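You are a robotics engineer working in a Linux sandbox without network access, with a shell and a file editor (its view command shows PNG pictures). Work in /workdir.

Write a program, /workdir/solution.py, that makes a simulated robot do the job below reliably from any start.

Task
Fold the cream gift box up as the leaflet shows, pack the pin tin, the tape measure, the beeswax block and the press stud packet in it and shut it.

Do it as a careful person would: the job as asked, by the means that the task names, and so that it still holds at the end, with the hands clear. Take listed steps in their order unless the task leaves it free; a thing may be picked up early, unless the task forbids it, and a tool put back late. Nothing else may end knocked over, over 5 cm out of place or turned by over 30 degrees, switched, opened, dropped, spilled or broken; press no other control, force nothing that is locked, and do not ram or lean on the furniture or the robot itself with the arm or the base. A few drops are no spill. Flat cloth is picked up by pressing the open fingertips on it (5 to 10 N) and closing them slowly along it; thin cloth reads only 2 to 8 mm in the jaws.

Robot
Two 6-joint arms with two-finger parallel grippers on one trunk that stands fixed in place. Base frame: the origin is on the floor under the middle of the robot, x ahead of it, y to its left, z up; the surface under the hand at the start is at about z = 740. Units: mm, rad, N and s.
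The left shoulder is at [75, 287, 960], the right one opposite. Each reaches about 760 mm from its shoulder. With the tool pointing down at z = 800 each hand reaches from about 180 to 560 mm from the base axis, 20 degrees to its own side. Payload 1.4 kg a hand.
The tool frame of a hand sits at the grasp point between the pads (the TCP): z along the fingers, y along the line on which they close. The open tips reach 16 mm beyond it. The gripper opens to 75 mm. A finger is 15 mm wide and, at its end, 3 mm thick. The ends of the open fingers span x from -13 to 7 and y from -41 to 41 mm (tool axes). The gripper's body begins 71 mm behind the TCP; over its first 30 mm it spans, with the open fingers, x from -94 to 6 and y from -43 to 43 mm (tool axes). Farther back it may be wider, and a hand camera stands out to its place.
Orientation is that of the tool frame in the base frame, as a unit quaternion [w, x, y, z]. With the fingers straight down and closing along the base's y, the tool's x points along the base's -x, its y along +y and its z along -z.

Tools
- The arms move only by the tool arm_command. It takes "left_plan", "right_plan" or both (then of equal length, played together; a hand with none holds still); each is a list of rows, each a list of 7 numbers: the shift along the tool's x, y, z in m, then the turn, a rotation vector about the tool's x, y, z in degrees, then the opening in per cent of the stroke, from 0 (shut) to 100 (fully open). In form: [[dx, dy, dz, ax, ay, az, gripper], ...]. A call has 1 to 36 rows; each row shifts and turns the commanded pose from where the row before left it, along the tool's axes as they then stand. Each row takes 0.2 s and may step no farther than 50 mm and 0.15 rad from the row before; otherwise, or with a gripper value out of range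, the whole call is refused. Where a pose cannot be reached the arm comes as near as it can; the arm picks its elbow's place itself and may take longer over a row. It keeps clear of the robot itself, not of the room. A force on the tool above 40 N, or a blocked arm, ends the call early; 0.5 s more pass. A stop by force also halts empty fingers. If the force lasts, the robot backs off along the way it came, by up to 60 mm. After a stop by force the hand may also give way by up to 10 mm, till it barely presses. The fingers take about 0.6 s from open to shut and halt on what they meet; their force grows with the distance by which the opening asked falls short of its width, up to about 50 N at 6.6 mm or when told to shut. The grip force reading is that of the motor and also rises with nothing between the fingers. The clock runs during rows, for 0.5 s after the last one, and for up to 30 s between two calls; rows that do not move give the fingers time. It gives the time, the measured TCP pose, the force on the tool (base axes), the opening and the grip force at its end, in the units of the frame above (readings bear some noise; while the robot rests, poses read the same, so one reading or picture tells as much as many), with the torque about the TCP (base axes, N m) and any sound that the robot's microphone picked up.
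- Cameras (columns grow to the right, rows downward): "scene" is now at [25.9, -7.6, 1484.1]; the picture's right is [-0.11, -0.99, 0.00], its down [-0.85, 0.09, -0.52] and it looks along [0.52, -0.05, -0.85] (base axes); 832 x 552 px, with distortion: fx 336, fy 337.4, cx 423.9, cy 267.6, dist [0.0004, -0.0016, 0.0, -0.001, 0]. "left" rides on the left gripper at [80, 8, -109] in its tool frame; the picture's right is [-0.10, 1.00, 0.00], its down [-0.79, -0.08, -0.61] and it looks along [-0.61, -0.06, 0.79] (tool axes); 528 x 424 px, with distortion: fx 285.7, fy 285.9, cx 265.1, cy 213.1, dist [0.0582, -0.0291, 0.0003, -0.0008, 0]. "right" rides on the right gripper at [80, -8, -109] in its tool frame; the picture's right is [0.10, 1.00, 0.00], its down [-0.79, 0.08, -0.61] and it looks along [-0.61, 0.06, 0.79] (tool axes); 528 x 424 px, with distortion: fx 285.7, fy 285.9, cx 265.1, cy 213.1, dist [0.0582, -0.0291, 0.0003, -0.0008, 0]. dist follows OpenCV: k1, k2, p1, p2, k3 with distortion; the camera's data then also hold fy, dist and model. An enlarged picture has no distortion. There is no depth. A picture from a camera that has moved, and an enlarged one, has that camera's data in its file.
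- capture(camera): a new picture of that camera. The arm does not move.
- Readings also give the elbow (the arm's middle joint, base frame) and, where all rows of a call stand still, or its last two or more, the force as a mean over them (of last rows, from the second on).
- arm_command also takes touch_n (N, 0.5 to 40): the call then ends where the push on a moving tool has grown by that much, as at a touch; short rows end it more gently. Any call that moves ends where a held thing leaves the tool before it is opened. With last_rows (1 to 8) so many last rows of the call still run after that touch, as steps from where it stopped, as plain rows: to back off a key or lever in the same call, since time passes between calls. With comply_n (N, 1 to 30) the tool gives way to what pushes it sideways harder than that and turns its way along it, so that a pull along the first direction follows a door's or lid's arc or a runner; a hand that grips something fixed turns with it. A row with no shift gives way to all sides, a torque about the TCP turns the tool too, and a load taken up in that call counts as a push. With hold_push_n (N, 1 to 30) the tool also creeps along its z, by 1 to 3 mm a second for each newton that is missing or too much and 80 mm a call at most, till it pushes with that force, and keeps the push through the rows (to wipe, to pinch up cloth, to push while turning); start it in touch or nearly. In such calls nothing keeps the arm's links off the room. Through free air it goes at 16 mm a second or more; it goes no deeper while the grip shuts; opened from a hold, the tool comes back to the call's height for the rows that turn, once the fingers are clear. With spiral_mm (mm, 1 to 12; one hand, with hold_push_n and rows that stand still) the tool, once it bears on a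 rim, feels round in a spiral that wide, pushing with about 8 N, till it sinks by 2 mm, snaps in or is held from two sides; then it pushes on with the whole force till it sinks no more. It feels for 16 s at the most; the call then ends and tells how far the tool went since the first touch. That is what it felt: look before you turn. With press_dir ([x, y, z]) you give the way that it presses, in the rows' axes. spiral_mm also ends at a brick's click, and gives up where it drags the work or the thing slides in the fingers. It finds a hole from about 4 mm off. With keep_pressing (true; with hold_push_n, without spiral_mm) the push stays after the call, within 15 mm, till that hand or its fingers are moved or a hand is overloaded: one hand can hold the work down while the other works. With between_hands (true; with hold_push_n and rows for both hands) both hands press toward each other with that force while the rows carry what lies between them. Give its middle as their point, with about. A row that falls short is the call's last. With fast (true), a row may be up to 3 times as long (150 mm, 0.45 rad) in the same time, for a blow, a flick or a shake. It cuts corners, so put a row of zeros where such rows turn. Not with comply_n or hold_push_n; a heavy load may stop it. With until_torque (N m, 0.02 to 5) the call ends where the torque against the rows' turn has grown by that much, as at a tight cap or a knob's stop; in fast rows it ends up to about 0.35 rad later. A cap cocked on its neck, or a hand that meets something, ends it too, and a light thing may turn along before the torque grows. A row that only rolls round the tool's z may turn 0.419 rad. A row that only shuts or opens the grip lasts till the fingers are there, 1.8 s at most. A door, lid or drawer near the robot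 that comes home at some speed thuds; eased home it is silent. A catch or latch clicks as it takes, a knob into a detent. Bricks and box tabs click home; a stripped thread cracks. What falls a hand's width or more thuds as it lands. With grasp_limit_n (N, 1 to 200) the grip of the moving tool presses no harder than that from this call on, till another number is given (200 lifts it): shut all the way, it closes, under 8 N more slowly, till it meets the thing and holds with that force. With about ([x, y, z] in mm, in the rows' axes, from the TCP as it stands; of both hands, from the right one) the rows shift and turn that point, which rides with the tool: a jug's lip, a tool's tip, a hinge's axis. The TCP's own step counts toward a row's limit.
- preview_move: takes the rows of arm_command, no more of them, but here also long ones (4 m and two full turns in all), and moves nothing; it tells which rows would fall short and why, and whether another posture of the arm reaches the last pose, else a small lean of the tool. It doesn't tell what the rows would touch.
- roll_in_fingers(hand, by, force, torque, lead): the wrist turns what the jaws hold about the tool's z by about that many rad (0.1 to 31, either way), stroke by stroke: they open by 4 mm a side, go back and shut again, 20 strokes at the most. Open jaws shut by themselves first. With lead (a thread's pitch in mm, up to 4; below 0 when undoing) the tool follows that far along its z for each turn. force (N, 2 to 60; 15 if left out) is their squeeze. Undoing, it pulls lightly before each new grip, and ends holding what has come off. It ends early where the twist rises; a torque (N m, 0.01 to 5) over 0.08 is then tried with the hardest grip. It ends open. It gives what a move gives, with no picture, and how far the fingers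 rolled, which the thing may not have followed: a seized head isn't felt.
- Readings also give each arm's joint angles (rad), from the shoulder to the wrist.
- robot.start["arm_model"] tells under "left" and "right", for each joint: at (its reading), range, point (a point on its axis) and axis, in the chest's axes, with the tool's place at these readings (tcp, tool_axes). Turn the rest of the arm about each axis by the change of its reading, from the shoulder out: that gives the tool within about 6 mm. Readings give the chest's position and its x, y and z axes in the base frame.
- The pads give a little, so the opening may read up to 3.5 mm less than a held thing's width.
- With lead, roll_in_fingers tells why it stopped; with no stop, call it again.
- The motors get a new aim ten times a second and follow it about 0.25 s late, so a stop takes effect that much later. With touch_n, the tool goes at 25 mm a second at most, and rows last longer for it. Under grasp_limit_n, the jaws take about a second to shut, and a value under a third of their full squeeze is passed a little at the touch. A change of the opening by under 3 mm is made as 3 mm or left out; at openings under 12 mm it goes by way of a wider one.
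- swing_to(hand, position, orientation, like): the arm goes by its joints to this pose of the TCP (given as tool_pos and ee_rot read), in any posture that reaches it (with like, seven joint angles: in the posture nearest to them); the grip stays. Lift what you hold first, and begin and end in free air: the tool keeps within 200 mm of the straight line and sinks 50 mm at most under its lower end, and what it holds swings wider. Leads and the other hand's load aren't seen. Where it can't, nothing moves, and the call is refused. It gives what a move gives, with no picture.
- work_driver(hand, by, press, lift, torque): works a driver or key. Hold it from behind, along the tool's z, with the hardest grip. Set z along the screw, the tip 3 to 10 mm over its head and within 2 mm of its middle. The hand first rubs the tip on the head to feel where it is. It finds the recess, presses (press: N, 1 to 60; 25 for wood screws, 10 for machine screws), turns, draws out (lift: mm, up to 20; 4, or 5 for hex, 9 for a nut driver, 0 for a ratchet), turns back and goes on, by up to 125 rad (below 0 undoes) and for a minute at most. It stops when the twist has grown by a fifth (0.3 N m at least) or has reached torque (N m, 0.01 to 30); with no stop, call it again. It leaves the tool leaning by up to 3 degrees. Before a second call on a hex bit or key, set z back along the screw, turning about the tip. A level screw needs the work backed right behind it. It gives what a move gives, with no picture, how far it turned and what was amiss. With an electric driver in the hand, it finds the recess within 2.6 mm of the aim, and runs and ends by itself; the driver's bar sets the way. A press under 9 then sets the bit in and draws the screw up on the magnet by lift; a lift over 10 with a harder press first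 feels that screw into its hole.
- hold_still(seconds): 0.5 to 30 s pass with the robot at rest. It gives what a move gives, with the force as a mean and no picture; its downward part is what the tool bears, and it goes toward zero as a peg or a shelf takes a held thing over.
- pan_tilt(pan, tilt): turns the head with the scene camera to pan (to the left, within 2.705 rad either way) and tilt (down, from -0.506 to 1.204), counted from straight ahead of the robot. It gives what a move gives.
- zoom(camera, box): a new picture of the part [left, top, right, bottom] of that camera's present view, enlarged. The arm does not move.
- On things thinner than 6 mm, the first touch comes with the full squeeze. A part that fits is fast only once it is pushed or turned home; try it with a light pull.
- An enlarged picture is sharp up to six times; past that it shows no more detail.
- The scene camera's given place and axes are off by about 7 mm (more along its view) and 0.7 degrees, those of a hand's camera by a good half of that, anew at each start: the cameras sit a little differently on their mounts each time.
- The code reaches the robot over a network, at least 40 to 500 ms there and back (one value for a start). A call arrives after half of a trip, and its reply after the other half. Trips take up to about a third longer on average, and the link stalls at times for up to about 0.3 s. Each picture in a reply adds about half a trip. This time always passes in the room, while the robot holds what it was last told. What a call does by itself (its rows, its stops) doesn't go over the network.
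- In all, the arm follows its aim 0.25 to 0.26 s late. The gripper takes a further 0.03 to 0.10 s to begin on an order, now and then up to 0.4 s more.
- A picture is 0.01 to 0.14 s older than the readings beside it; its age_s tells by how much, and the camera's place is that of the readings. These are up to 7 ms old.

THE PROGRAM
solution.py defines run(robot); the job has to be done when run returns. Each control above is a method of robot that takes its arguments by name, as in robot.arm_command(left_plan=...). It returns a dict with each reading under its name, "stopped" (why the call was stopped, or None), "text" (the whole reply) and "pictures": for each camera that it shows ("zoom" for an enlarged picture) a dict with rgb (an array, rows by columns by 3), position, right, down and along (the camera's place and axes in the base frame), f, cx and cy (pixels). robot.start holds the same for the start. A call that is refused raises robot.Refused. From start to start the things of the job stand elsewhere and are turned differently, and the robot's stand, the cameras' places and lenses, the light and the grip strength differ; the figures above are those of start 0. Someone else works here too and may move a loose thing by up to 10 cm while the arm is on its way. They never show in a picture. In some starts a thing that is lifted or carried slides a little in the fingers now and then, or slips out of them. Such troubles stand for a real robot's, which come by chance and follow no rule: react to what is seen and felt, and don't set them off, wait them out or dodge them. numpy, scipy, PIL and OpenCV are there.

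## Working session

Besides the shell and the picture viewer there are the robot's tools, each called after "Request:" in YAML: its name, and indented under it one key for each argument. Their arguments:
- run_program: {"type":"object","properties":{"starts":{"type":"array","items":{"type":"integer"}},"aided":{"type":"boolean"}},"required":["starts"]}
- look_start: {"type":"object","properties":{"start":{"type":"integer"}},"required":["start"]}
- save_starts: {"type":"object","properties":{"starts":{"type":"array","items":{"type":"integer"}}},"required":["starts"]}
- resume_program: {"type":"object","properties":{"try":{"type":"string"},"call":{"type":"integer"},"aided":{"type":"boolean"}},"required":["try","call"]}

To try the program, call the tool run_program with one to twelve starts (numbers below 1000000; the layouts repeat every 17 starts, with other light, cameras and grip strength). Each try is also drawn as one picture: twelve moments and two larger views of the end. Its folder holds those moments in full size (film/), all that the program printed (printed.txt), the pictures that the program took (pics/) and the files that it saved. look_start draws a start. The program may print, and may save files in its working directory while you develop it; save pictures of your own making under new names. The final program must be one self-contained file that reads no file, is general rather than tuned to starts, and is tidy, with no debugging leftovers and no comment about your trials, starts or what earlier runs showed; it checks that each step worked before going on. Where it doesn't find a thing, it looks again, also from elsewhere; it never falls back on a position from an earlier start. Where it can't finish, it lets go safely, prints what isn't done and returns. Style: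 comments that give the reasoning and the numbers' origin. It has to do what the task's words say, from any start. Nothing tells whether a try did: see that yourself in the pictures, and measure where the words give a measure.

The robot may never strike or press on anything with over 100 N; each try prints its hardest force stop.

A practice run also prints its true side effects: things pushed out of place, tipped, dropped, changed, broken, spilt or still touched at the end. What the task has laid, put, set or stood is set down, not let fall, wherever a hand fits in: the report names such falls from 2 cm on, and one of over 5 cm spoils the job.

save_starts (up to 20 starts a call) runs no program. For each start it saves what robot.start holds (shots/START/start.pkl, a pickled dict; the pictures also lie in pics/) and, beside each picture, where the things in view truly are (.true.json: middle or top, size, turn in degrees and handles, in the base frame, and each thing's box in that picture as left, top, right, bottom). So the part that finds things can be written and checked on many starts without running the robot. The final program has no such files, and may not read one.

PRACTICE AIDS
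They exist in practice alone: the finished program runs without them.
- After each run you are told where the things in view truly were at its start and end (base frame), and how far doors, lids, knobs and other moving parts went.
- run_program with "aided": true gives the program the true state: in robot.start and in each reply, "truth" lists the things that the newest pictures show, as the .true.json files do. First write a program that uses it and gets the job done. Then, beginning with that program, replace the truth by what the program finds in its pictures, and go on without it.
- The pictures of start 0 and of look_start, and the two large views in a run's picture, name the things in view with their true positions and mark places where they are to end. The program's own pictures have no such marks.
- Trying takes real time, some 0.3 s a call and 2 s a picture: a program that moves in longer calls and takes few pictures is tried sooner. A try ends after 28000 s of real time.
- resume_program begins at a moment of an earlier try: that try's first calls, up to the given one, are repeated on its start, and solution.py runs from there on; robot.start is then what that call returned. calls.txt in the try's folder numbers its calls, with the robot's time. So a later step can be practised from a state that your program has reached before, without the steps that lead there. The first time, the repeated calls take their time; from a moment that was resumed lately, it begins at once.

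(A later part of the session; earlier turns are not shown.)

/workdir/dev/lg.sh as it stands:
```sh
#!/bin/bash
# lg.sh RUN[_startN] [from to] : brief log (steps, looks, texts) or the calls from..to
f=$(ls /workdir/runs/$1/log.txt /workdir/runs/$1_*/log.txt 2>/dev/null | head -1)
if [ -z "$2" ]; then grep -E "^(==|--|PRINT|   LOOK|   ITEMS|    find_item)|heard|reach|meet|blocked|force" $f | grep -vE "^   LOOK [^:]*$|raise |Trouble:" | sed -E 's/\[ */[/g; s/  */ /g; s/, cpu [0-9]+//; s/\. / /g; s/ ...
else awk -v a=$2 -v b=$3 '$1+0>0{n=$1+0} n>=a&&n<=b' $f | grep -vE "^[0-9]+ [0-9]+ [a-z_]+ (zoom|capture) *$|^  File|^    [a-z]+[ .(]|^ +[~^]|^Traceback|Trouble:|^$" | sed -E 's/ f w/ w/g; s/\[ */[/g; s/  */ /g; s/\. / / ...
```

```bash
cd /workdir; r=$(ls runs | tail -1); echo $r; W=150 dev/lg.sh $r 68 300 | grep -E "drag|LOOK|PRINT" | cut -c1-125 | head -60
```

```text
087_start4252
 LOOK [369.4 -194.5 -37.6] d[-3.6 -3.5 -0.6]
73 drag R[-16 -27 1] e[-0.6 -10.8 3 ] f[-0.7 1.3 -5 ] w0.0 
74 drag R[-27 2 1] e[-0.7 -7.7 3 ] f[-0.9 2.4 -5 ] w0.0 
75 drag R[-41 34 1] e[-1.3 -1.2 3.1] f[-1.4 2.9 -5 ] w0.0 
 LOOK [381.1 -121.1 -35.3] d[-2.9 -4.1 -0.3]
 LOOK [381.1 -120.8 -35.3] d[-2.9 -3.8 -0.3]
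 LOOK [381.2 -120.8 -35.3] d[-2.8 -3.8 -0.3]
87 drag L[-8 55 -1] e[4.3 -0.8 0.7] f[-1.5 0.1 -5 ] w0.0 R[24 -209 0] e[-1.2 -1.2 0.5] f[3.2 0.4 -5 ] w0.0 
88 drag L[-15 55 0] e[5.7 -0.1 1 ] f[-1.8 0 -5 ] w0.0 R[55 -199 0] e[4 1.7 0.1] f[3.2 0.9 -5 ] w0.0 
89 drag L[-26 53 0] e[1.9 -0.7 1 ] f[-2.3 -0.3 -5 ] w0.0 R[80 -189 -1] e[3 2.4 -0.1] f[2.8 1.1 -5 ] w0.0 
90 drag L[-32 51 0] e[3.3 -0.8 1 ] f[-2.4 -0.4 -5 ] w0.0 R[84 -186 1] e[-17.2 -8.1 1.4] f[2.4 1.3 -5 ] w0.0 
91 drag L[-43 47 0] e[-0.4 -1.9 1 ] f[-2.6 -0.7 -5 ] w0.0 R[143 -147 3] e[19.2 13.9 3.4] f[3.4 2.2 -5 ] w0.0 
92 drag L[-48 44 0] e[0.1 -1.7 1 ] f[-2.3 -1.2 -5 ] w0.0 R[146 -140 0] e[2.2 1.5 0.8] f[0.2 2.4 -5 ] w0.0 
 LOOK [381.4 -113.3 -14.6] d[-2.6 -4.3 -0.6]
 LOOK [381.1 -113.1 -14.5] d[-2.9 -4.1 -0.5]
 LOOK [381.3 -113.1 -14.5] d[-2.7 -4.1 -0.5]
103 drag L[-14 59 0] e[-3.4 0.8 1.1] f[-2.6 -0 -5 ] w0.0 R[17 -209 -1] e[-4.8 -0.4 0.5] f[2.3 0.2 -5 ] w0.0 
104 drag L[-14 58 0] e[2.8 0.9 1.2] f[-1.6 -0.9 -5 ] w0.0 R[19 -210 0] e[-25.2 -5 1.9] f[2.6 0.4 -5 ] w0.0 
105 drag L[-28 56 0] e[-4.8 -0.4 1.3] f[-2.5 -0.5 -5 ] w0.0 R[98 -189 5] e[32.2 8.4 6.2] f[4.3 1.1 -5 ] w0.0 
106 drag L[-28 55 0] e[1.1 0.9 1.5] f[-0.1 -0.6 -5 ] w0.0 R[92 -189 0] e[5.6 0 1.7] f[-2 0 -5] w0.0 
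107 drag L[-28 54 0] e[0.9 0.7 1.1] f[-0.2 -0.2 -5 ] w0.0 R[92 -189 0] e[5.3 -0.1 1.3] f[-2.4 0 -5 ] w0.0 
108 drag L[-29 54 0] e[0.5 0.1 1.4] f[-0 -0 -5] w0.0 R[92 -189 0] e[5.2 -0.1 1.3] f[-2.8 0.1 -5 ] w0.0 
109 drag L[-27 55 0] e[1.6 1.4 1.3] f[0.2 0.3 -5 ] w0.0 R[92 -189 0] e[5 -0 1.2] f[-3.2 0.1 -5 ] w0.0 
110 drag L[-28 55 0] e[1.4 1.5 1.2] f[-0.4 -0.5 -5 ] w0.0 R[91 -189 0] e[4.6 0 1.2] f[-3.5 0 -5 ] w0.0 
 LOOK [384.2 -111.3 -8 ] d[-2.8 -3.3 -1 ]
 LOOK [383.2 -111 -8.1] d[-2.8 -4 -0.1]
 LOOK [383.5 -111 -8.2] d[-2.5 -4 -0.2]
120 drag L[-7 57 0] e[2.9 -0.2 1.4] f[-2.1 -0.1 -5 ] w0.0 R[42 -207 5] e[21.8 1.5 7.1] f[3.9 0.2 -5 ] w0.0 
121 drag L[-13 56 0] e[3.6 -0.4 1 ] f[-2.3 -0.2 -5 ] w0.0 R[45 -205 0] e[3.2 -0.3 2.3] f[-0.3 1.2 -5 ] w0.0 
122 drag L[-20 53 0] e[2.9 -1.8 1.3] f[-2.6 -0.4 -5 ] w0.0 R[52 -204 0] e[-8.6 -4.8 2.1] f[2.2 0.8 -5 ] w0.0 
123 drag L[-22 56 0] e[0.6 -0.1 1 ] f[-2 1 -5] w0.0 R[80 -191 5] e[19.5 6.8 6.8] f[2.9 1.4 -5 ] w0.0 
124 drag L[-22 54 0] e[1.2 -1.3 1.3] f[-0.3 -0.9 -5 ] w0.0 R[69 -193 0] e[8.1 4.3 2.1] f[-1.6 -0.6 -5 ] w0.0 
125 drag L[-21 54 0] e[2.3 -1.2 1.2] f[-0.6 0.4 -5 ] w0.0 R[68 -194 0] e[7.3 4.9 1.9] f[-1.7 -1.5 -5 ] w0.0 
126 drag L[-21 54 0] e[2.8 -1.1 1.4] f[-1.1 0.1 -5 ] w0.0 R[68 -194 0] e[7.2 4.8 1.8] f[-2.3 -1.8 -5 ] w0.0 
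 LOOK [382 -110 10] d[1 -3 14]
```

```bash
cd /workdir; ls; wc -l dev/p*.py; cat dev/p3_place.py
```

```text
dev
log.pkl
m1.png
m2.png
old
pics
runs
shots
solution.py
start0
states.pkl
   325 dev/p1_base.py
   455 dev/p2_model.py
   268 dev/p3_place.py
   205 dev/p4_items.py
   645 dev/p5_fold.py
    60 dev/p6_run.py
    10 dev/pic.py
  1968 total
# ---------------------------------------------------------------- moving and looking

NO_PUSH = np.zeros(3)
# Out of the head camera's view of the work.
PARK = {"left": Way(np.array([330.0, 380.0, 960.0]), DOWN, 75, NO_PUSH),
        "right": Way(np.array([300.0, -480.0, 960.0]), tool(-30), 75, NO_PUSH)}
HEAD = (-0.1, 1.1)      # pan and tilt that show the whole table
# Shift in x and y, height, twist and tilt of the hand: different enough to tell the joints' errors apart.
CALIBRATION_VIEWS = ((0, 0, 130, 0, 0), (30, 40, 110, -55, 10), (-20, 40, 110, 55, 10), (0, 60, 90, 0, 25))
SLIDE_FORCE = 5.0       # N a hand; the rubber tips hold the card better than the table does


def place_of(x, y, degrees):
    return np.array([x, y, np.radians(degrees)], float)


def carried(way, before, after):
    """A way point taken along by a panel that moves from one frame to another."""
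    step = after[0] @ before[0].T
    return way._replace(p=step @ (way.p - before[1]) + after[1], R=step @ way.R)


def backed(way, distance, up=0.0):
    """A way point drawn back along the fingers, bearing on nothing."""
    return way._replace(p=way.p - distance * way.R[:, 2] + up * Z, push=NO_PUSH)


class Workplace:
    """Moves given in the box's frame (u, v, height over the table), and the looks that keep that frame true."""

    def __init__(self, robot):
        self.robot, self.rig = robot, Rig(robot)
        self.arms, self.est = self.rig.arms, Estimate(self.rig)
        self.tables = {camera: table_colour(picture) for camera, picture in robot.start["pictures"].items()}
        self.scene = None       # the head camera's whole view
        self.goal = None        # where the blank is folded
        self.later_goal = None  # the same once the near wall is up
        self.friction = dict.fromkeys(SIDES, 0.3 * SLIDE_FORCE)     # N, of the blank that is slid under a hand

    @property
    def place(self):
        return self.est.x[PLACE].copy()

    @property
    def axes(self):
        return turn(Z * self.place[2])

    @property
    def origin(self):
        return np.r_[self.place[:2], TABLE_Z]

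    def angle(self, crease):
        return np.degrees(self.est.x[FOLDS][CREASES.index(crease)])

    def expect(self, crease, degrees, spread=1.0):
        i = FOLDS.start + CREASES.index(crease)
        self.est.forget(slice(i, i + 1), np.radians(spread), np.radians(degrees))

    def doubt(self, creases, degrees):
        """Have the next look search for creases that may have moved by about so much."""
        for crease in creases:
            i = FOLDS.start + CREASES.index(crease)
            self.est.loosen(slice(i, i + 1), np.radians(degrees))

    def frame(self, panel, angles=(), place=None):
        """A panel's frame as it is, or as it would be with some creases at other angles."""
        angles = dict(angles)
        return panel_frames(self.place if place is None else place,
                            np.radians([angles.get(name, self.angle(name)) for name in CREASES]))[panel]

    def at(self, p, R, grip=None, push=NO_PUSH, point=TIP):
        """The way point that puts a point of the tool at a place of the box's frame."""
        R = self.axes @ R
        return Way(self.origin + self.axes @ p - R @ (point - TIP), R, grip, self.axes @ push)

    def where(self, side, point=TIP):
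        """The place of a point of the tool in the box's frame."""
        p, R = self.arms[side].pose()
        return (p + R @ (point - TIP) - self.origin) @ self.axes

    @staticmethod
    def astride(frame, spot, pointing, flip, grip, above=0.0):
        """Jaws either side of a panel; the spot and the fingers' heading are given on the flat blank."""
        (R, t), z, y = frame, heading(pointing), flip * Z
        return Way(R @ np.r_[spot, above] + t, R @ np.c_[np.cross(y, z), y, z], grip, NO_PUSH)

    def go(self, side, *ways, **options):
        self.rig.move(**{side: list(ways)}, **options)

    def shut(self, side, force=200):
        """Shut the jaws; tells whether card is between them (it reads about 1.2 mm, nothing reads 0)."""
        self.go(side, Way(None, grip=0), rest=4 if force == 200 else 6, squeeze=force)
        return self.arms[side].width > 0.5

    def park(self, side):
        """Straight up over everything that stands on the table, then aside."""
        way = self.arms[side].way
        if np.linalg.norm(way.p - PARK[side].p) > 60:
            up = backed(way, 0, max(0.0, TABLE_Z + 110 - way.p[2]))
            self.go(side, *[up] * bool(self.arms[side].can(up)), PARK[side], speed=35)

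    def picture(self, camera):
        return View(self.robot.capture(camera=camera)["pictures"][camera], camera, self.tables[camera])

    def turn_head(self, pan, tilt):
        self.robot.pan_tilt(pan=pan, tilt=tilt)
        self.scene = self.picture("scene")

    def zoom(self, points, margin):
        """An enlarged picture from the head round some points, with a margin in pixels of the whole view."""
        px = self.scene.pixels((points - self.scene.p) @ self.scene.R)
        middle, half = (px.max(0) + px.min(0)) / 2, np.ptp(px, axis=0) / 2 + margin
        size = np.array(self.scene.rgb.shape[1::-1]) - 1
        half = size * min(0.5, (half / size).max())
        middle = np.clip(middle, half, size - half)
        reply = self.robot.zoom(camera="scene", box=[int(c) for c in (*(middle - half), *(middle + half))])
        return View(reply["pictures"]["zoom"], "scene", self.tables["scene"])

    def look(self):
        """Find the box again: it creeps under the fingers, and someone may have moved it."""
        self.est.loosen(PLACE, [6, 6, 0.04])
        for margin in (28, 90):
            view = self.zoom(np.vstack(corners(panel_frames(self.place, self.est.x[FOLDS]))), margin)
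            before = self.place
            if self.est.see_box(view) >= 60 and (margin > 28 or np.linalg.norm((self.place - before)[:2]) < 35):
                return
        raise Trouble("the box is not where it was, and is not to be seen nearby")

    def find_blank(self):
        for side in SIDES:
            self.park(side)
        for pan in (0.0, -0.4, 0.4):
            self.turn_head(HEAD[0] + pan, HEAD[1])
            self.est.forget(PLACE, [300, 300, 3], [400, -150, 0])
            self.scene.card &= self.scene.over_table()      # the room's walls have the card's colour too
            found = self.est.see_box(self.scene, anywhere=True) >= 150
            if found:
                break
        else:
            raise Trouble("the flat box is not to be seen")
        if pan:
            self.turn_head(*HEAD)
        self.look()

    def choose_place(self):
        """The box is folded where both arms reach all round it, as far out as the leaflet leaves room."""
        xs, ys = np.arange(400.0, 680, 4), np.arange(-480.0, 160, 4)
        view = self.zoom(np.array([[x, y, TABLE_Z] for x in xs[[0, -1]] for y in ys[[0, -1]]]), 10)
        free = np.uint8(self.est.from_above(view, view.table, xs, ys, TABLE_Z) > 0.5)
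        for points in corners(panel_frames(self.place, self.est.x[FOLDS])):
            cv2.fillPoly(free, [np.int32((points[:, 1::-1] - [ys[0], xs[0]]) / 4)], 1)
        # Of what covers the table, only the leaflet is wider than 140 mm.
        leaflet = cv2.morphologyEx(1 - cv2.morphologyEx(free, cv2.MORPH_CLOSE, np.ones((4, 4))), cv2.MORPH_OPEN,
                                   np.ones((9, 35)), borderType=cv2.BORDER_CONSTANT, borderValue=0)
        room = 4 * np.minimum(cv2.distanceTransform(1 - leaflet, cv2.DIST_L2, 5), 100)

        def furthest(points, margin):
            for x in range(382, 360, -3):
                place = place_of(x, -110, 10)
                cells = (place[:2] + points @ turn(-Z * place[2])[:2, :2] - [xs[0], ys[0]]) / 4
                if room[tuple(np.int32(cells).T)].min() > margin:
                    break
            return place

        # The right hand needs room between the near wall and the robot's stand; later the left one needs it
        # between the far wall and the leaflet.
        far_edge = [(140, -263), (140, -191), (150, -116), (151, -50), (151, 30), (150, 116)]
        self.goal, self.later_goal = furthest(far_edge, 3), furthest(far_edge + [(168, 25), (160, 110)], 12)

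    def calibrate(self):
        """Fit each arm's joint errors (centimetres at the tips) to its camera's views of the flat blank."""
        for side, sign in (("right", -1), ("left", 1)):
            arm, good = self.arms[side], 0
            brightest = self.robot.start["pictures"][side]["rgb"].max(2)
            self.est.loosen(OFFSET[side], 0.004)
            for x, y, height, twist, tilt in CALIBRATION_VIEWS:
                target = self.origin + [x, sign * (y + 30) - 30, height]
                azimuth, distance = arm.radial(target)
                # A blank out of reach is looked at from afar.
                target -= heading(azimuth) * max(0.0, distance - 560)
                lean = np.clip((distance - 380) / 6, 0, 45) + tilt
                ways = (Way(target + up * Z, tool(azimuth + twist * k, min(lean + more, 55), azimuth), 75, NO_PUSH)
                        for k, more, up in ((1, 0, 0), (1, 10, 0), (0.5, 10, 0), (1, -10, 30), (0.5, 20, 0)))
                way = next(filter(arm.can, ways), None)
                if way is not None:
                    self.go(side, way, speed=40, rest=2)
                    self.rig.settle(side, within=3)
                    view = self.picture(side)
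                    # The fingers are dark in all of their camera's pictures, the blank's slits beside them only in one.
                    brightest = np.maximum(brightest, view.rgb.max(2))
                    self.est.see_fingertips(view, brightest)
                    good += self.est.see_outline(view, 48) >= 40
            self.park(side)
            if good < 2:
                raise Trouble(f"the {side} hand's camera does not make out the flat box")

    def lean_out(self, side, p):
        """Fingers down at a place, leant as far as the reach needs."""
        azimuth, distance = self.arms[side].radial(p)
        return tool(azimuth, np.clip((distance - 440) / 4.2, 15 if distance > 300 else 0, 46))

    def placed(self, shift, degrees):
        off = self.place - self.goal
        return np.linalg.norm(off[:2]) < shift and abs(off[2]) < np.radians(degrees)

    def on_blank(self, side, spot, place, height, push=NO_PUSH):
        p = np.r_[place[:2], TABLE_Z + height] + turn(Z * place[2]) @ np.r_[spot, 0]
        return Way(p, self.lean_out(side, p), 0, push)

    def drag(self, sides, end):
        """Draw the blank to a place under fingertips that press on it, in steps that keep the hands in time."""
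        spots, start = {side: self.where(side)[:2] for side in sides}, self.place
        bias = dict.fromkeys(sides, NO_PUSH)
        # Near its shoulder an arm is stiff, and presses only if it is sent below where it touches.
        depths = {side: min(self.where(side)[2], 2) - 1 for side in sides}

        def lag(side, place):
            return (self.on_blank(side, spots[side], place, 0).p - self.arms[side].pose()[0]) * [1, 1, 0]

        count = int(max(np.linalg.norm(lag(side, end)) for side in sides) / 30) + 1
        for index, place in enumerate([*np.linspace(start, end, count + 1)[1:], *[end] * 4]):
            ahead = {side: lag(side, place) for side in sides}
            if index >= count and max(map(np.linalg.norm, ahead.values())) < 3:
                break
            # The table's friction would hold the soft arms back by centimetres; their lag tells how large it is.
            along = {s: d / max(np.linalg.norm(d), 4) for s, d in ahead.items()}
            ways = {s: self.on_blank(s, spots[s], place, depths[s], self.friction[s] * along[s] - SLIDE_FORCE * Z)
                    for s in sides}
            self.rig.move(speed=8, rest=2, **{s: [way._replace(p=way.p + bias[s])] for s, way in ways.items()})
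            for s in sides:
                short, give = lag(s, place) @ along[s], max(along[s] @ self.arms[s].give(along[s]), 6)
                self.friction[s] = np.clip(self.friction[s] + 0.7 * short / give, 0.5, 6)
                bias[s] = np.clip(bias[s] + 0.5 * (lag(s, place) - short * along[s]), -15, 15)
        self.est.forget(PLACE, [8, 8, 0.05], end)

    def slide_blank(self):
        """Bring the blank to its place of work: two hands turn it, one only shifts it."""
        for _ in range(6):
            if self.placed(7, 3):
                return
            start, end = self.place, self.goal.copy()
            end[2] = start[2] + np.clip(end[2] - start[2], -0.9, 0.9)
            spots = {"left": (0, 55), "right": (0, -210)}       # on the base and on the lid
            if not all(self.arms[s].can(self.on_blank(s, spots[s], place, z))
                       for s in SIDES for place in (start, end) for z in (2, 80)):
                spots, end[2] = {"right": (0, -40)}, start[2]

            def over(height, push=NO_PUSH):
                return {s: [self.on_blank(s, spot, start, height, push)] for s, spot in spots.items()}

            self.rig.move(**over(110))
            self.look()
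            if np.linalg.norm((self.place - start)[:2]) > 15:
                continue
            self.rig.move(speed=15, settle=True, **over(10))
            self.rig.move(speed=3, **over(2, -SLIDE_FORCE * Z))
            for _ in range(3 if len(spots) == 2 else 1):
                self.drag(list(spots), end)
                self.look()
                slipped = max(np.linalg.norm(self.where(s)[:2] - spot) for s, spot in spots.items())
                if self.placed(5, 2) or slipped > 35:
                    break
            tips = {s: self.arms[s].pose()[0] for s in spots}
            self.rig.move(speed=15, **{s: [Way(p + 3 * Z, push=NO_PUSH), Way(p + 110 * Z)] for s, p in tips.items()})
            self.rig.move(speed=40, **{s: [PARK[s]] for s in spots})
            self.look()
        raise Trouble("the flat box does not follow the fingers")
```

```bash
cd /workdir; cat dev/p1_base.py
```

```text
"""Fold the cream gift box as its leaflet shows, pack the four sewing things in it and shut it.

The box is modelled as stiff panels joined by creases. One filter holds the box's place, its creases' angles and
the robot's own errors, and is fed with the card's outline in the pictures; every fold is judged by a look at it,
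and made again if it has not held. Card springs back, so each crease is bent well past the angle that it is to keep.

The arms are soft and have no force sensor. Way points therefore carry the force that the fingertips are to exert,
which becomes a lead of the command through the joints' stiffness, and a contact is told by how far the tips lag.

Units: mm, N, s, and degrees unless rad is stated. The box's sizes are measured on the flat blank; stiffness,
friction, spring-back and tints are measured properties of this robot and this card.
"""
import re
from collections import namedtuple
from functools import partial

import cv2
import numpy as np
from scipy.spatial.transform import Rotation

Y, Z = np.eye(3)[1:]
SIDES = ("left", "right")
DOWN = np.diag([-1.0, 1.0, -1.0])       # fingers straight down, camera toward the robot
TIP = np.array([0.0, 0.0, 16.0])        # middle of the fingers' ends in the tool frame
TABLE_Z = 740.0
TRUNK = np.array([150.0, 845.0])        # x and z of the front top edge of the robot's stand


class Trouble(Exception):
    """A step did not work and could not be put right."""


def unit(v):
    return np.asarray(v, float) / np.linalg.norm(v)


def turn(vector):
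    """Rotation matrix of a rotation vector in rad."""
    return cv2.Rodrigues(np.asarray(vector, float))[0]


def rot(axis, degrees):
    return turn(unit(axis) * np.radians(degrees))


def rotvec(matrix):
    return Rotation.from_matrix(matrix).as_rotvec()


def from_quat(q):
    return Rotation.from_quat([q[1], q[2], q[3], q[0]]).as_matrix()


def cs(degrees):
    return np.array([np.cos(np.radians(degrees)), np.sin(np.radians(degrees))])


def bearing(vector):
    return np.degrees(np.arctan2(vector[1], vector[0]))


def heading(degrees):
    return np.r_[cs(degrees), 0.0]


def tool(yaw, lean=0.0, toward=None):
    """Fingers down with their slanted side facing `yaw`, then leant so that the tips lead to `toward`."""
    return rot(np.cross(heading(yaw if toward is None else toward), Z), lean) @ rot(Z, yaw) @ DOWN


# ---------------------------------------------------------------- arms

# A way point: where the fingertips truly go, the opening in mm and the force that they exert there.
Way = namedtuple("Way", "p R grip push", defaults=(None, None, None))

JOINTS = [0, 1, 3, 4, 5, 6]             # the third of the seven listed joints is fixed
# Dry friction keeps each joint this far (rad) behind its command, and the gears have this much play.
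DEAD_BAND = np.array([0.007, 0.022, 0.016, 0.014, 0.012, 0.012])
SAG = np.array([0.0, 0.0, -0.006, 0.001, 0.0, 0.0])     # the same from the forearm's weight, whichever way it goes
BACKLASH = np.array([0.003, 0.001, 0.0008, 0.001, 0.0025, 0.001])
STIFFNESS = np.array([80.0, 80.0, 80.0, 10.0, 10.0, 10.0])      # N m / rad


class Arm:
    """Kinematics of one arm, and the command that its joints hold."""

    def __init__(self, start, side):
        model = start["arm_model"][side]
        chest = np.array(start["chest position"])
        self.side = side
        self.q0 = np.array(model["at"])[JOINTS]
        self.limits = np.array(model["range"])[JOINTS]
        self.points = np.array(model["point"])[JOINTS] + chest
        self.axes = np.array([unit(a) for a in np.array(model["axis"])[JOINTS]])
        self.R0 = Rotation.from_matrix(np.array(model["tool_axes"]).T).as_matrix()
        self.tip0 = np.array(model["tcp"]) + chest + self.R0 @ TIP
        self.offset = np.zeros(6)       # true joint angles less the read ones, found from pictures
        self.lead = SAG + [-DEAD_BAND, DEAD_BAND]       # command less reading, going down and going up
        self.berth = 32.0       # of the hand camera's middle from the stand: its half size and a margin
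        self.grip = start[side + "_width"]
        self.read(start)
        self.reset()

    def read(self, reply):
        q = np.array(reply[self.side + "_joint angles"])[JOINTS]
        # The tool's place is given more finely than the angles, so it refines them.
        p, R, J, _ = self.fk(q)
        miss = np.array(reply[self.side + "_tool_pos"]) + R @ TIP - p
        self.q = q + J[:3].T @ np.linalg.solve(J[:3] @ J[:3].T + 1e4 * np.eye(3), miss)
        self.width = reply[self.side + "_width"]
        self.force = np.array(reply[self.side + "_contact_force"])

    def reset(self):
        """Take the measured pose as the commanded one, as the robot does after a stop."""
        self.command = self.q.copy()
        self.relax()

    def relax(self):
        """Aim at where the arm stands, so that it bears on nothing."""
        self.aim = self.q.copy()        # the reading that is wanted, plus what the push adds
        self.drag = np.zeros(6)         # -1 .. 1: the way in which each joint last went
        self.way = Way(*self.pose(), self.grip, np.zeros(3))

    def fk(self, q):
        """Fingertips' place, tool axes, Jacobian and joint places."""
        R, t, points, axes = np.eye(3), np.zeros(3), [], []
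        for point, axis, angle in zip(self.points, self.axes, q - self.q0):
            points.append(R @ point + t)
            axes.append(R @ axis)
            step = turn(axis * angle)
            t = t + R @ (point - step @ point)
            R = R @ step
        p, points, axes = R @ self.tip0 + t, np.array(points), np.array(axes)
        return p, R @ self.R0, np.vstack([np.cross(axes, p - points).T, axes.T]), points

    def ik(self, p, R, q):
        """Joint angles for a pose, from q on, or None."""
        weight = np.array([1, 1, 1, 200, 200, 200.0])
        for _ in range(40):
            p1, R1, J, _ = self.fk(q)
            miss = np.r_[p - p1, cv2.Rodrigues(R @ R1.T)[0].ravel()] * weight
            if np.abs(miss).max() < 0.02:
                return q
            J = J * weight[:, None]
            step = np.linalg.solve(J.T @ J + 25 * np.eye(6), J.T @ miss)
            q = q + step * min(1.0, 0.4 / np.abs(step).max())
        return None

    def true_q(self, offset=None):
        return self.q + (self.offset if offset is None else offset) - BACKLASH * self.drag

    def pose(self):
        """Where the fingertips truly are."""
        return self.fk(self.true_q())[:2]

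    def miss(self):
        return np.linalg.norm(self.pose()[0] - self.way.p)

    def leeway(self, q):
        """How far, in rad, true joint angles are from the nearest end of a range."""
        return np.minimum(q - self.offset - self.limits[:, 0], self.limits[:, 1] - q + self.offset).min()

    def can(self, way):
        """Whether a pose is in reach, elbow up, with the hand camera clear of the trunk and the shoulder."""
        q = self.ik(way.p, way.R, self.aim + self.offset)
        if q is None or q[2] < 0.6:
            return False
        camera = way.p + way.R @ (np.array([86.0, 0.0, -116.0]) - TIP)
        return (self.leeway(q) > 0.08 and np.linalg.norm(np.maximum(camera[[0, 2]] - TRUNK, 0)) > self.berth
                and np.linalg.norm((camera - self.points[0])[:2]) > 90)

    def gets_through(self, ways):
        """How many of these way points, taken in turn, the joints' ranges allow."""
        q = self.aim + self.offset
        for count, way in enumerate(ways):
            q = self.ik(way.p, way.R, q)
            if q is None or self.leeway(q) < 0.03:
                return count
        return len(ways)

    def radial(self, p):
        """Heading and distance of a place from the shoulder."""
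        d = p[:2] - self.points[0][:2]
        return bearing(d), np.linalg.norm(d)

    def give(self, direction):
        """The tips' yield, mm per N, under a force along a direction."""
        J = self.fk(self.q)[2][:3]
        return J @ (J / STIFFNESS).T @ direction / 1000

    def steps(self, ways, speed, spin):
        """The way points cut into rows of at most `speed` mm and `spin` rad."""
        rows, a = [], self.way
        for way in ways:
            b = Way(*(old if new is None else new for old, new in zip(a, way)))
            d = rotvec(a.R.T @ b.R)
            n = int(np.ceil(max(np.linalg.norm(b.p - a.p) / speed, np.linalg.norm(d) / spin,
                                np.linalg.norm(b.push - a.push) / 5.0, 1.0)))
            rows += [Way(a.p + (b.p - a.p) * k, a.R @ turn(d * k), b.grip, a.push + (b.push - a.push) * k)
                     for k in np.arange(1, n + 1) / n]
            a = b
        return rows

    def commands(self, rows):
        """For each row (command, aim, drag): the command leads the wanted angles by the dead band."""
        out, aim, drag, q = [], self.aim, self.drag, self.aim + self.offset
        for way in rows:
            q = self.ik(way.p, way.R, q)
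            if q is None:
                raise Trouble(f"the {self.side} hand cannot reach {np.round(way.p)}")
            new = q - self.offset + self.fk(q)[2][:3].T @ way.push / 1000 / STIFFNESS
            drag = np.clip(drag + (new - aim) / 0.002, -1, 1)
            aim = new
            lead = np.abs(drag) * np.where(drag > 0, self.lead[1], self.lead[0])
            command = aim + lead + BACKLASH * drag
            if np.any(command < self.limits[:, 0]) or np.any(command > self.limits[:, 1]):
                raise Trouble(f"the {self.side} arm would pass a joint's end at {np.round(way.p)}")
            out.append((command, aim, drag))
        return out

    def row(self, q_from, q_to, grip):
        (p0, R0), (p1, R1) = self.fk(q_from)[:2], self.fk(q_to)[:2]
        shift = R0.T @ (p1 - R1 @ TIP - p0 + R0 @ TIP) / 1000
        opening = np.clip(grip / 0.75, 0, 100)
        return [float(x) for x in (*shift, *np.degrees(rotvec(R0.T @ R1)), opening)]


def row_share(row):
    """A row's size as a share of the largest allowed one (50 mm, 0.15 rad, less a margin)."""
    return max(np.linalg.norm(row[:3]) / 0.048, np.linalg.norm(row[3:6]) / 8.3)


class Rig:
    """Moves both hands along way points."""

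    def __init__(self, robot):
        self.robot = robot
        self.arms = {side: Arm(robot.start, side) for side in SIDES}
        self.clicks = 0

    def note(self, reply):
        self.clicks += str(reply.get("heard")).count("click")
        for arm in self.arms.values():
            arm.read(reply)
        return reply

    def move(self, speed=30.0, spin=0.12, rest=1, squeeze=None, settle=False, **ways):
        """Go along the way points, `speed` mm and `spin` rad a row at most, and stand for `rest` rows."""
        tracks = {side: self.arms[side].steps(w, speed, spin) for side, w in ways.items()}
        count = max(map(len, tracks.values())) + rest
        tracks = {side: t + t[-1:] * (count - len(t)) for side, t in tracks.items()}
        arms = {side: self.arms[side] for side in tracks}
        plans = {side: arms[side].commands(t) for side, t in tracks.items()}
        done = 0
        while done < count:
            rows, owners = {side: [] for side in arms}, []
            for i in range(done, count):
                # Where joints turn round, the command jumps across their dead bands: split such rows.
                parts = int(max(row_share(arm.row(arm.command, plans[s][i][0], 0)) for s, arm in arms.items())) + 1
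                if len(owners) + parts > 36:
                    break
                owners += [i] * parts
                for side, arm in arms.items():
                    qs = np.linspace(arm.command, plans[side][i][0], parts + 1)
                    rows[side] += [arm.row(a, b, tracks[side][i].grip) for a, b in zip(qs, qs[1:])]
                    arm.command, arm.aim, arm.drag = plans[side][i]
                    arm.way, arm.grip = tracks[side][i], tracks[side][i].grip
            limit, squeeze = {"grasp_limit_n": squeeze} if squeeze else {}, None
            reply = self.note(self.robot.arm_command(**{side + "_plan": r for side, r in rows.items()}, **limit))
            stop, done = reply["stopped"] or "", owners[-1] + 1
            short = re.search(r".*(out of reach|would meet).*", reply["text"])
            if "left the tool" in stop:
                # Card that is only steered between the fingers ends calls this way too: carry on.
                # Any stop sets both arms' commands back, so the other arm has to be told again too.
                for side, arm in self.arms.items():
                    if side not in arms:
                        arms[side], tracks[side] = arm, [arm.way] * count
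                        plans[side] = [(arm.command, arm.aim, arm.drag)] * count
                    arm.command = arm.q.copy()
                row = re.search(r"row (\d+)", stop)
                done = min(owners[min(int(row[1]), len(owners)) - 1 if row else -1] + 1, count - 1)
            elif stop or short:
                for arm in self.arms.values() if stop else arms.values():
                    arm.reset()
                    arm.berth += 4 * (arm.side in arms and "robot's body" in reply["text"])     # for the next attempt
                raise Trouble(stop or short[0])
        if settle:
            self.settle(*ways)

    def wait(self, seconds):
        self.note(self.robot.hold_still(seconds=seconds))

    def let_go(self, side, opening):
        """Take the load off the arm first, so that it does not spring away when the jaws open."""
        self.arms[side].relax()
        self.move(rest=0, **{side: [Way(None)]})
        self.move(rest=3, squeeze=200, **{side: [Way(None, grip=opening)]})

    def settle(self, *sides, within=1.5):
        """In free air: learn the dead bands from what is left over, till the tips are where they should be."""
        arms = [self.arms[side] for side in sides]
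        leads, shifts = {arm: arm.lead.copy() for arm in arms}, dict.fromkeys(arms, 0.0)
        for _ in range(3):
            late = [arm for arm in arms if arm.miss() > within]
            if not late:
                return
            for arm in late:
                left_over = arm.aim - (arm.q - BACKLASH * arm.drag)
                if np.any(np.abs(left_over) > 2 * DEAD_BAND + 0.01):
                    # Too much for friction: the robot's command is not where it was thought to be.
                    arm.command, shifts[arm] = arm.command - left_over, shifts[arm] + left_over
                    continue
                for j in np.flatnonzero(np.abs(left_over) > 0.001):
                    if abs(arm.drag[j]) == 1:
                        k = int(arm.drag[j] > 0)
                        arm.lead[k, j] += 0.4 * left_over[j]
                    if left_over[j] * arm.drag[j] > 0 or abs(left_over[j]) > 0.003:
                        arm.drag[j] = np.sign(left_over[j])
                arm.lead = SAG + np.clip(arm.lead - SAG, *(np.outer(k, DEAD_BAND) for k in ([-1.6, 0.5], [-0.5, 1.6])))
            self.move(rest=1, **{arm.side: [Way(None)] for arm in late})
        for arm in arms:
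            if arm.miss() > 11:     # it was not in free air, so what was learnt is wrong
                arm.lead, arm.command = leads[arm], arm.command + shifts[arm]
                raise Trouble(f"the {arm.side} hand is held up by something")
```

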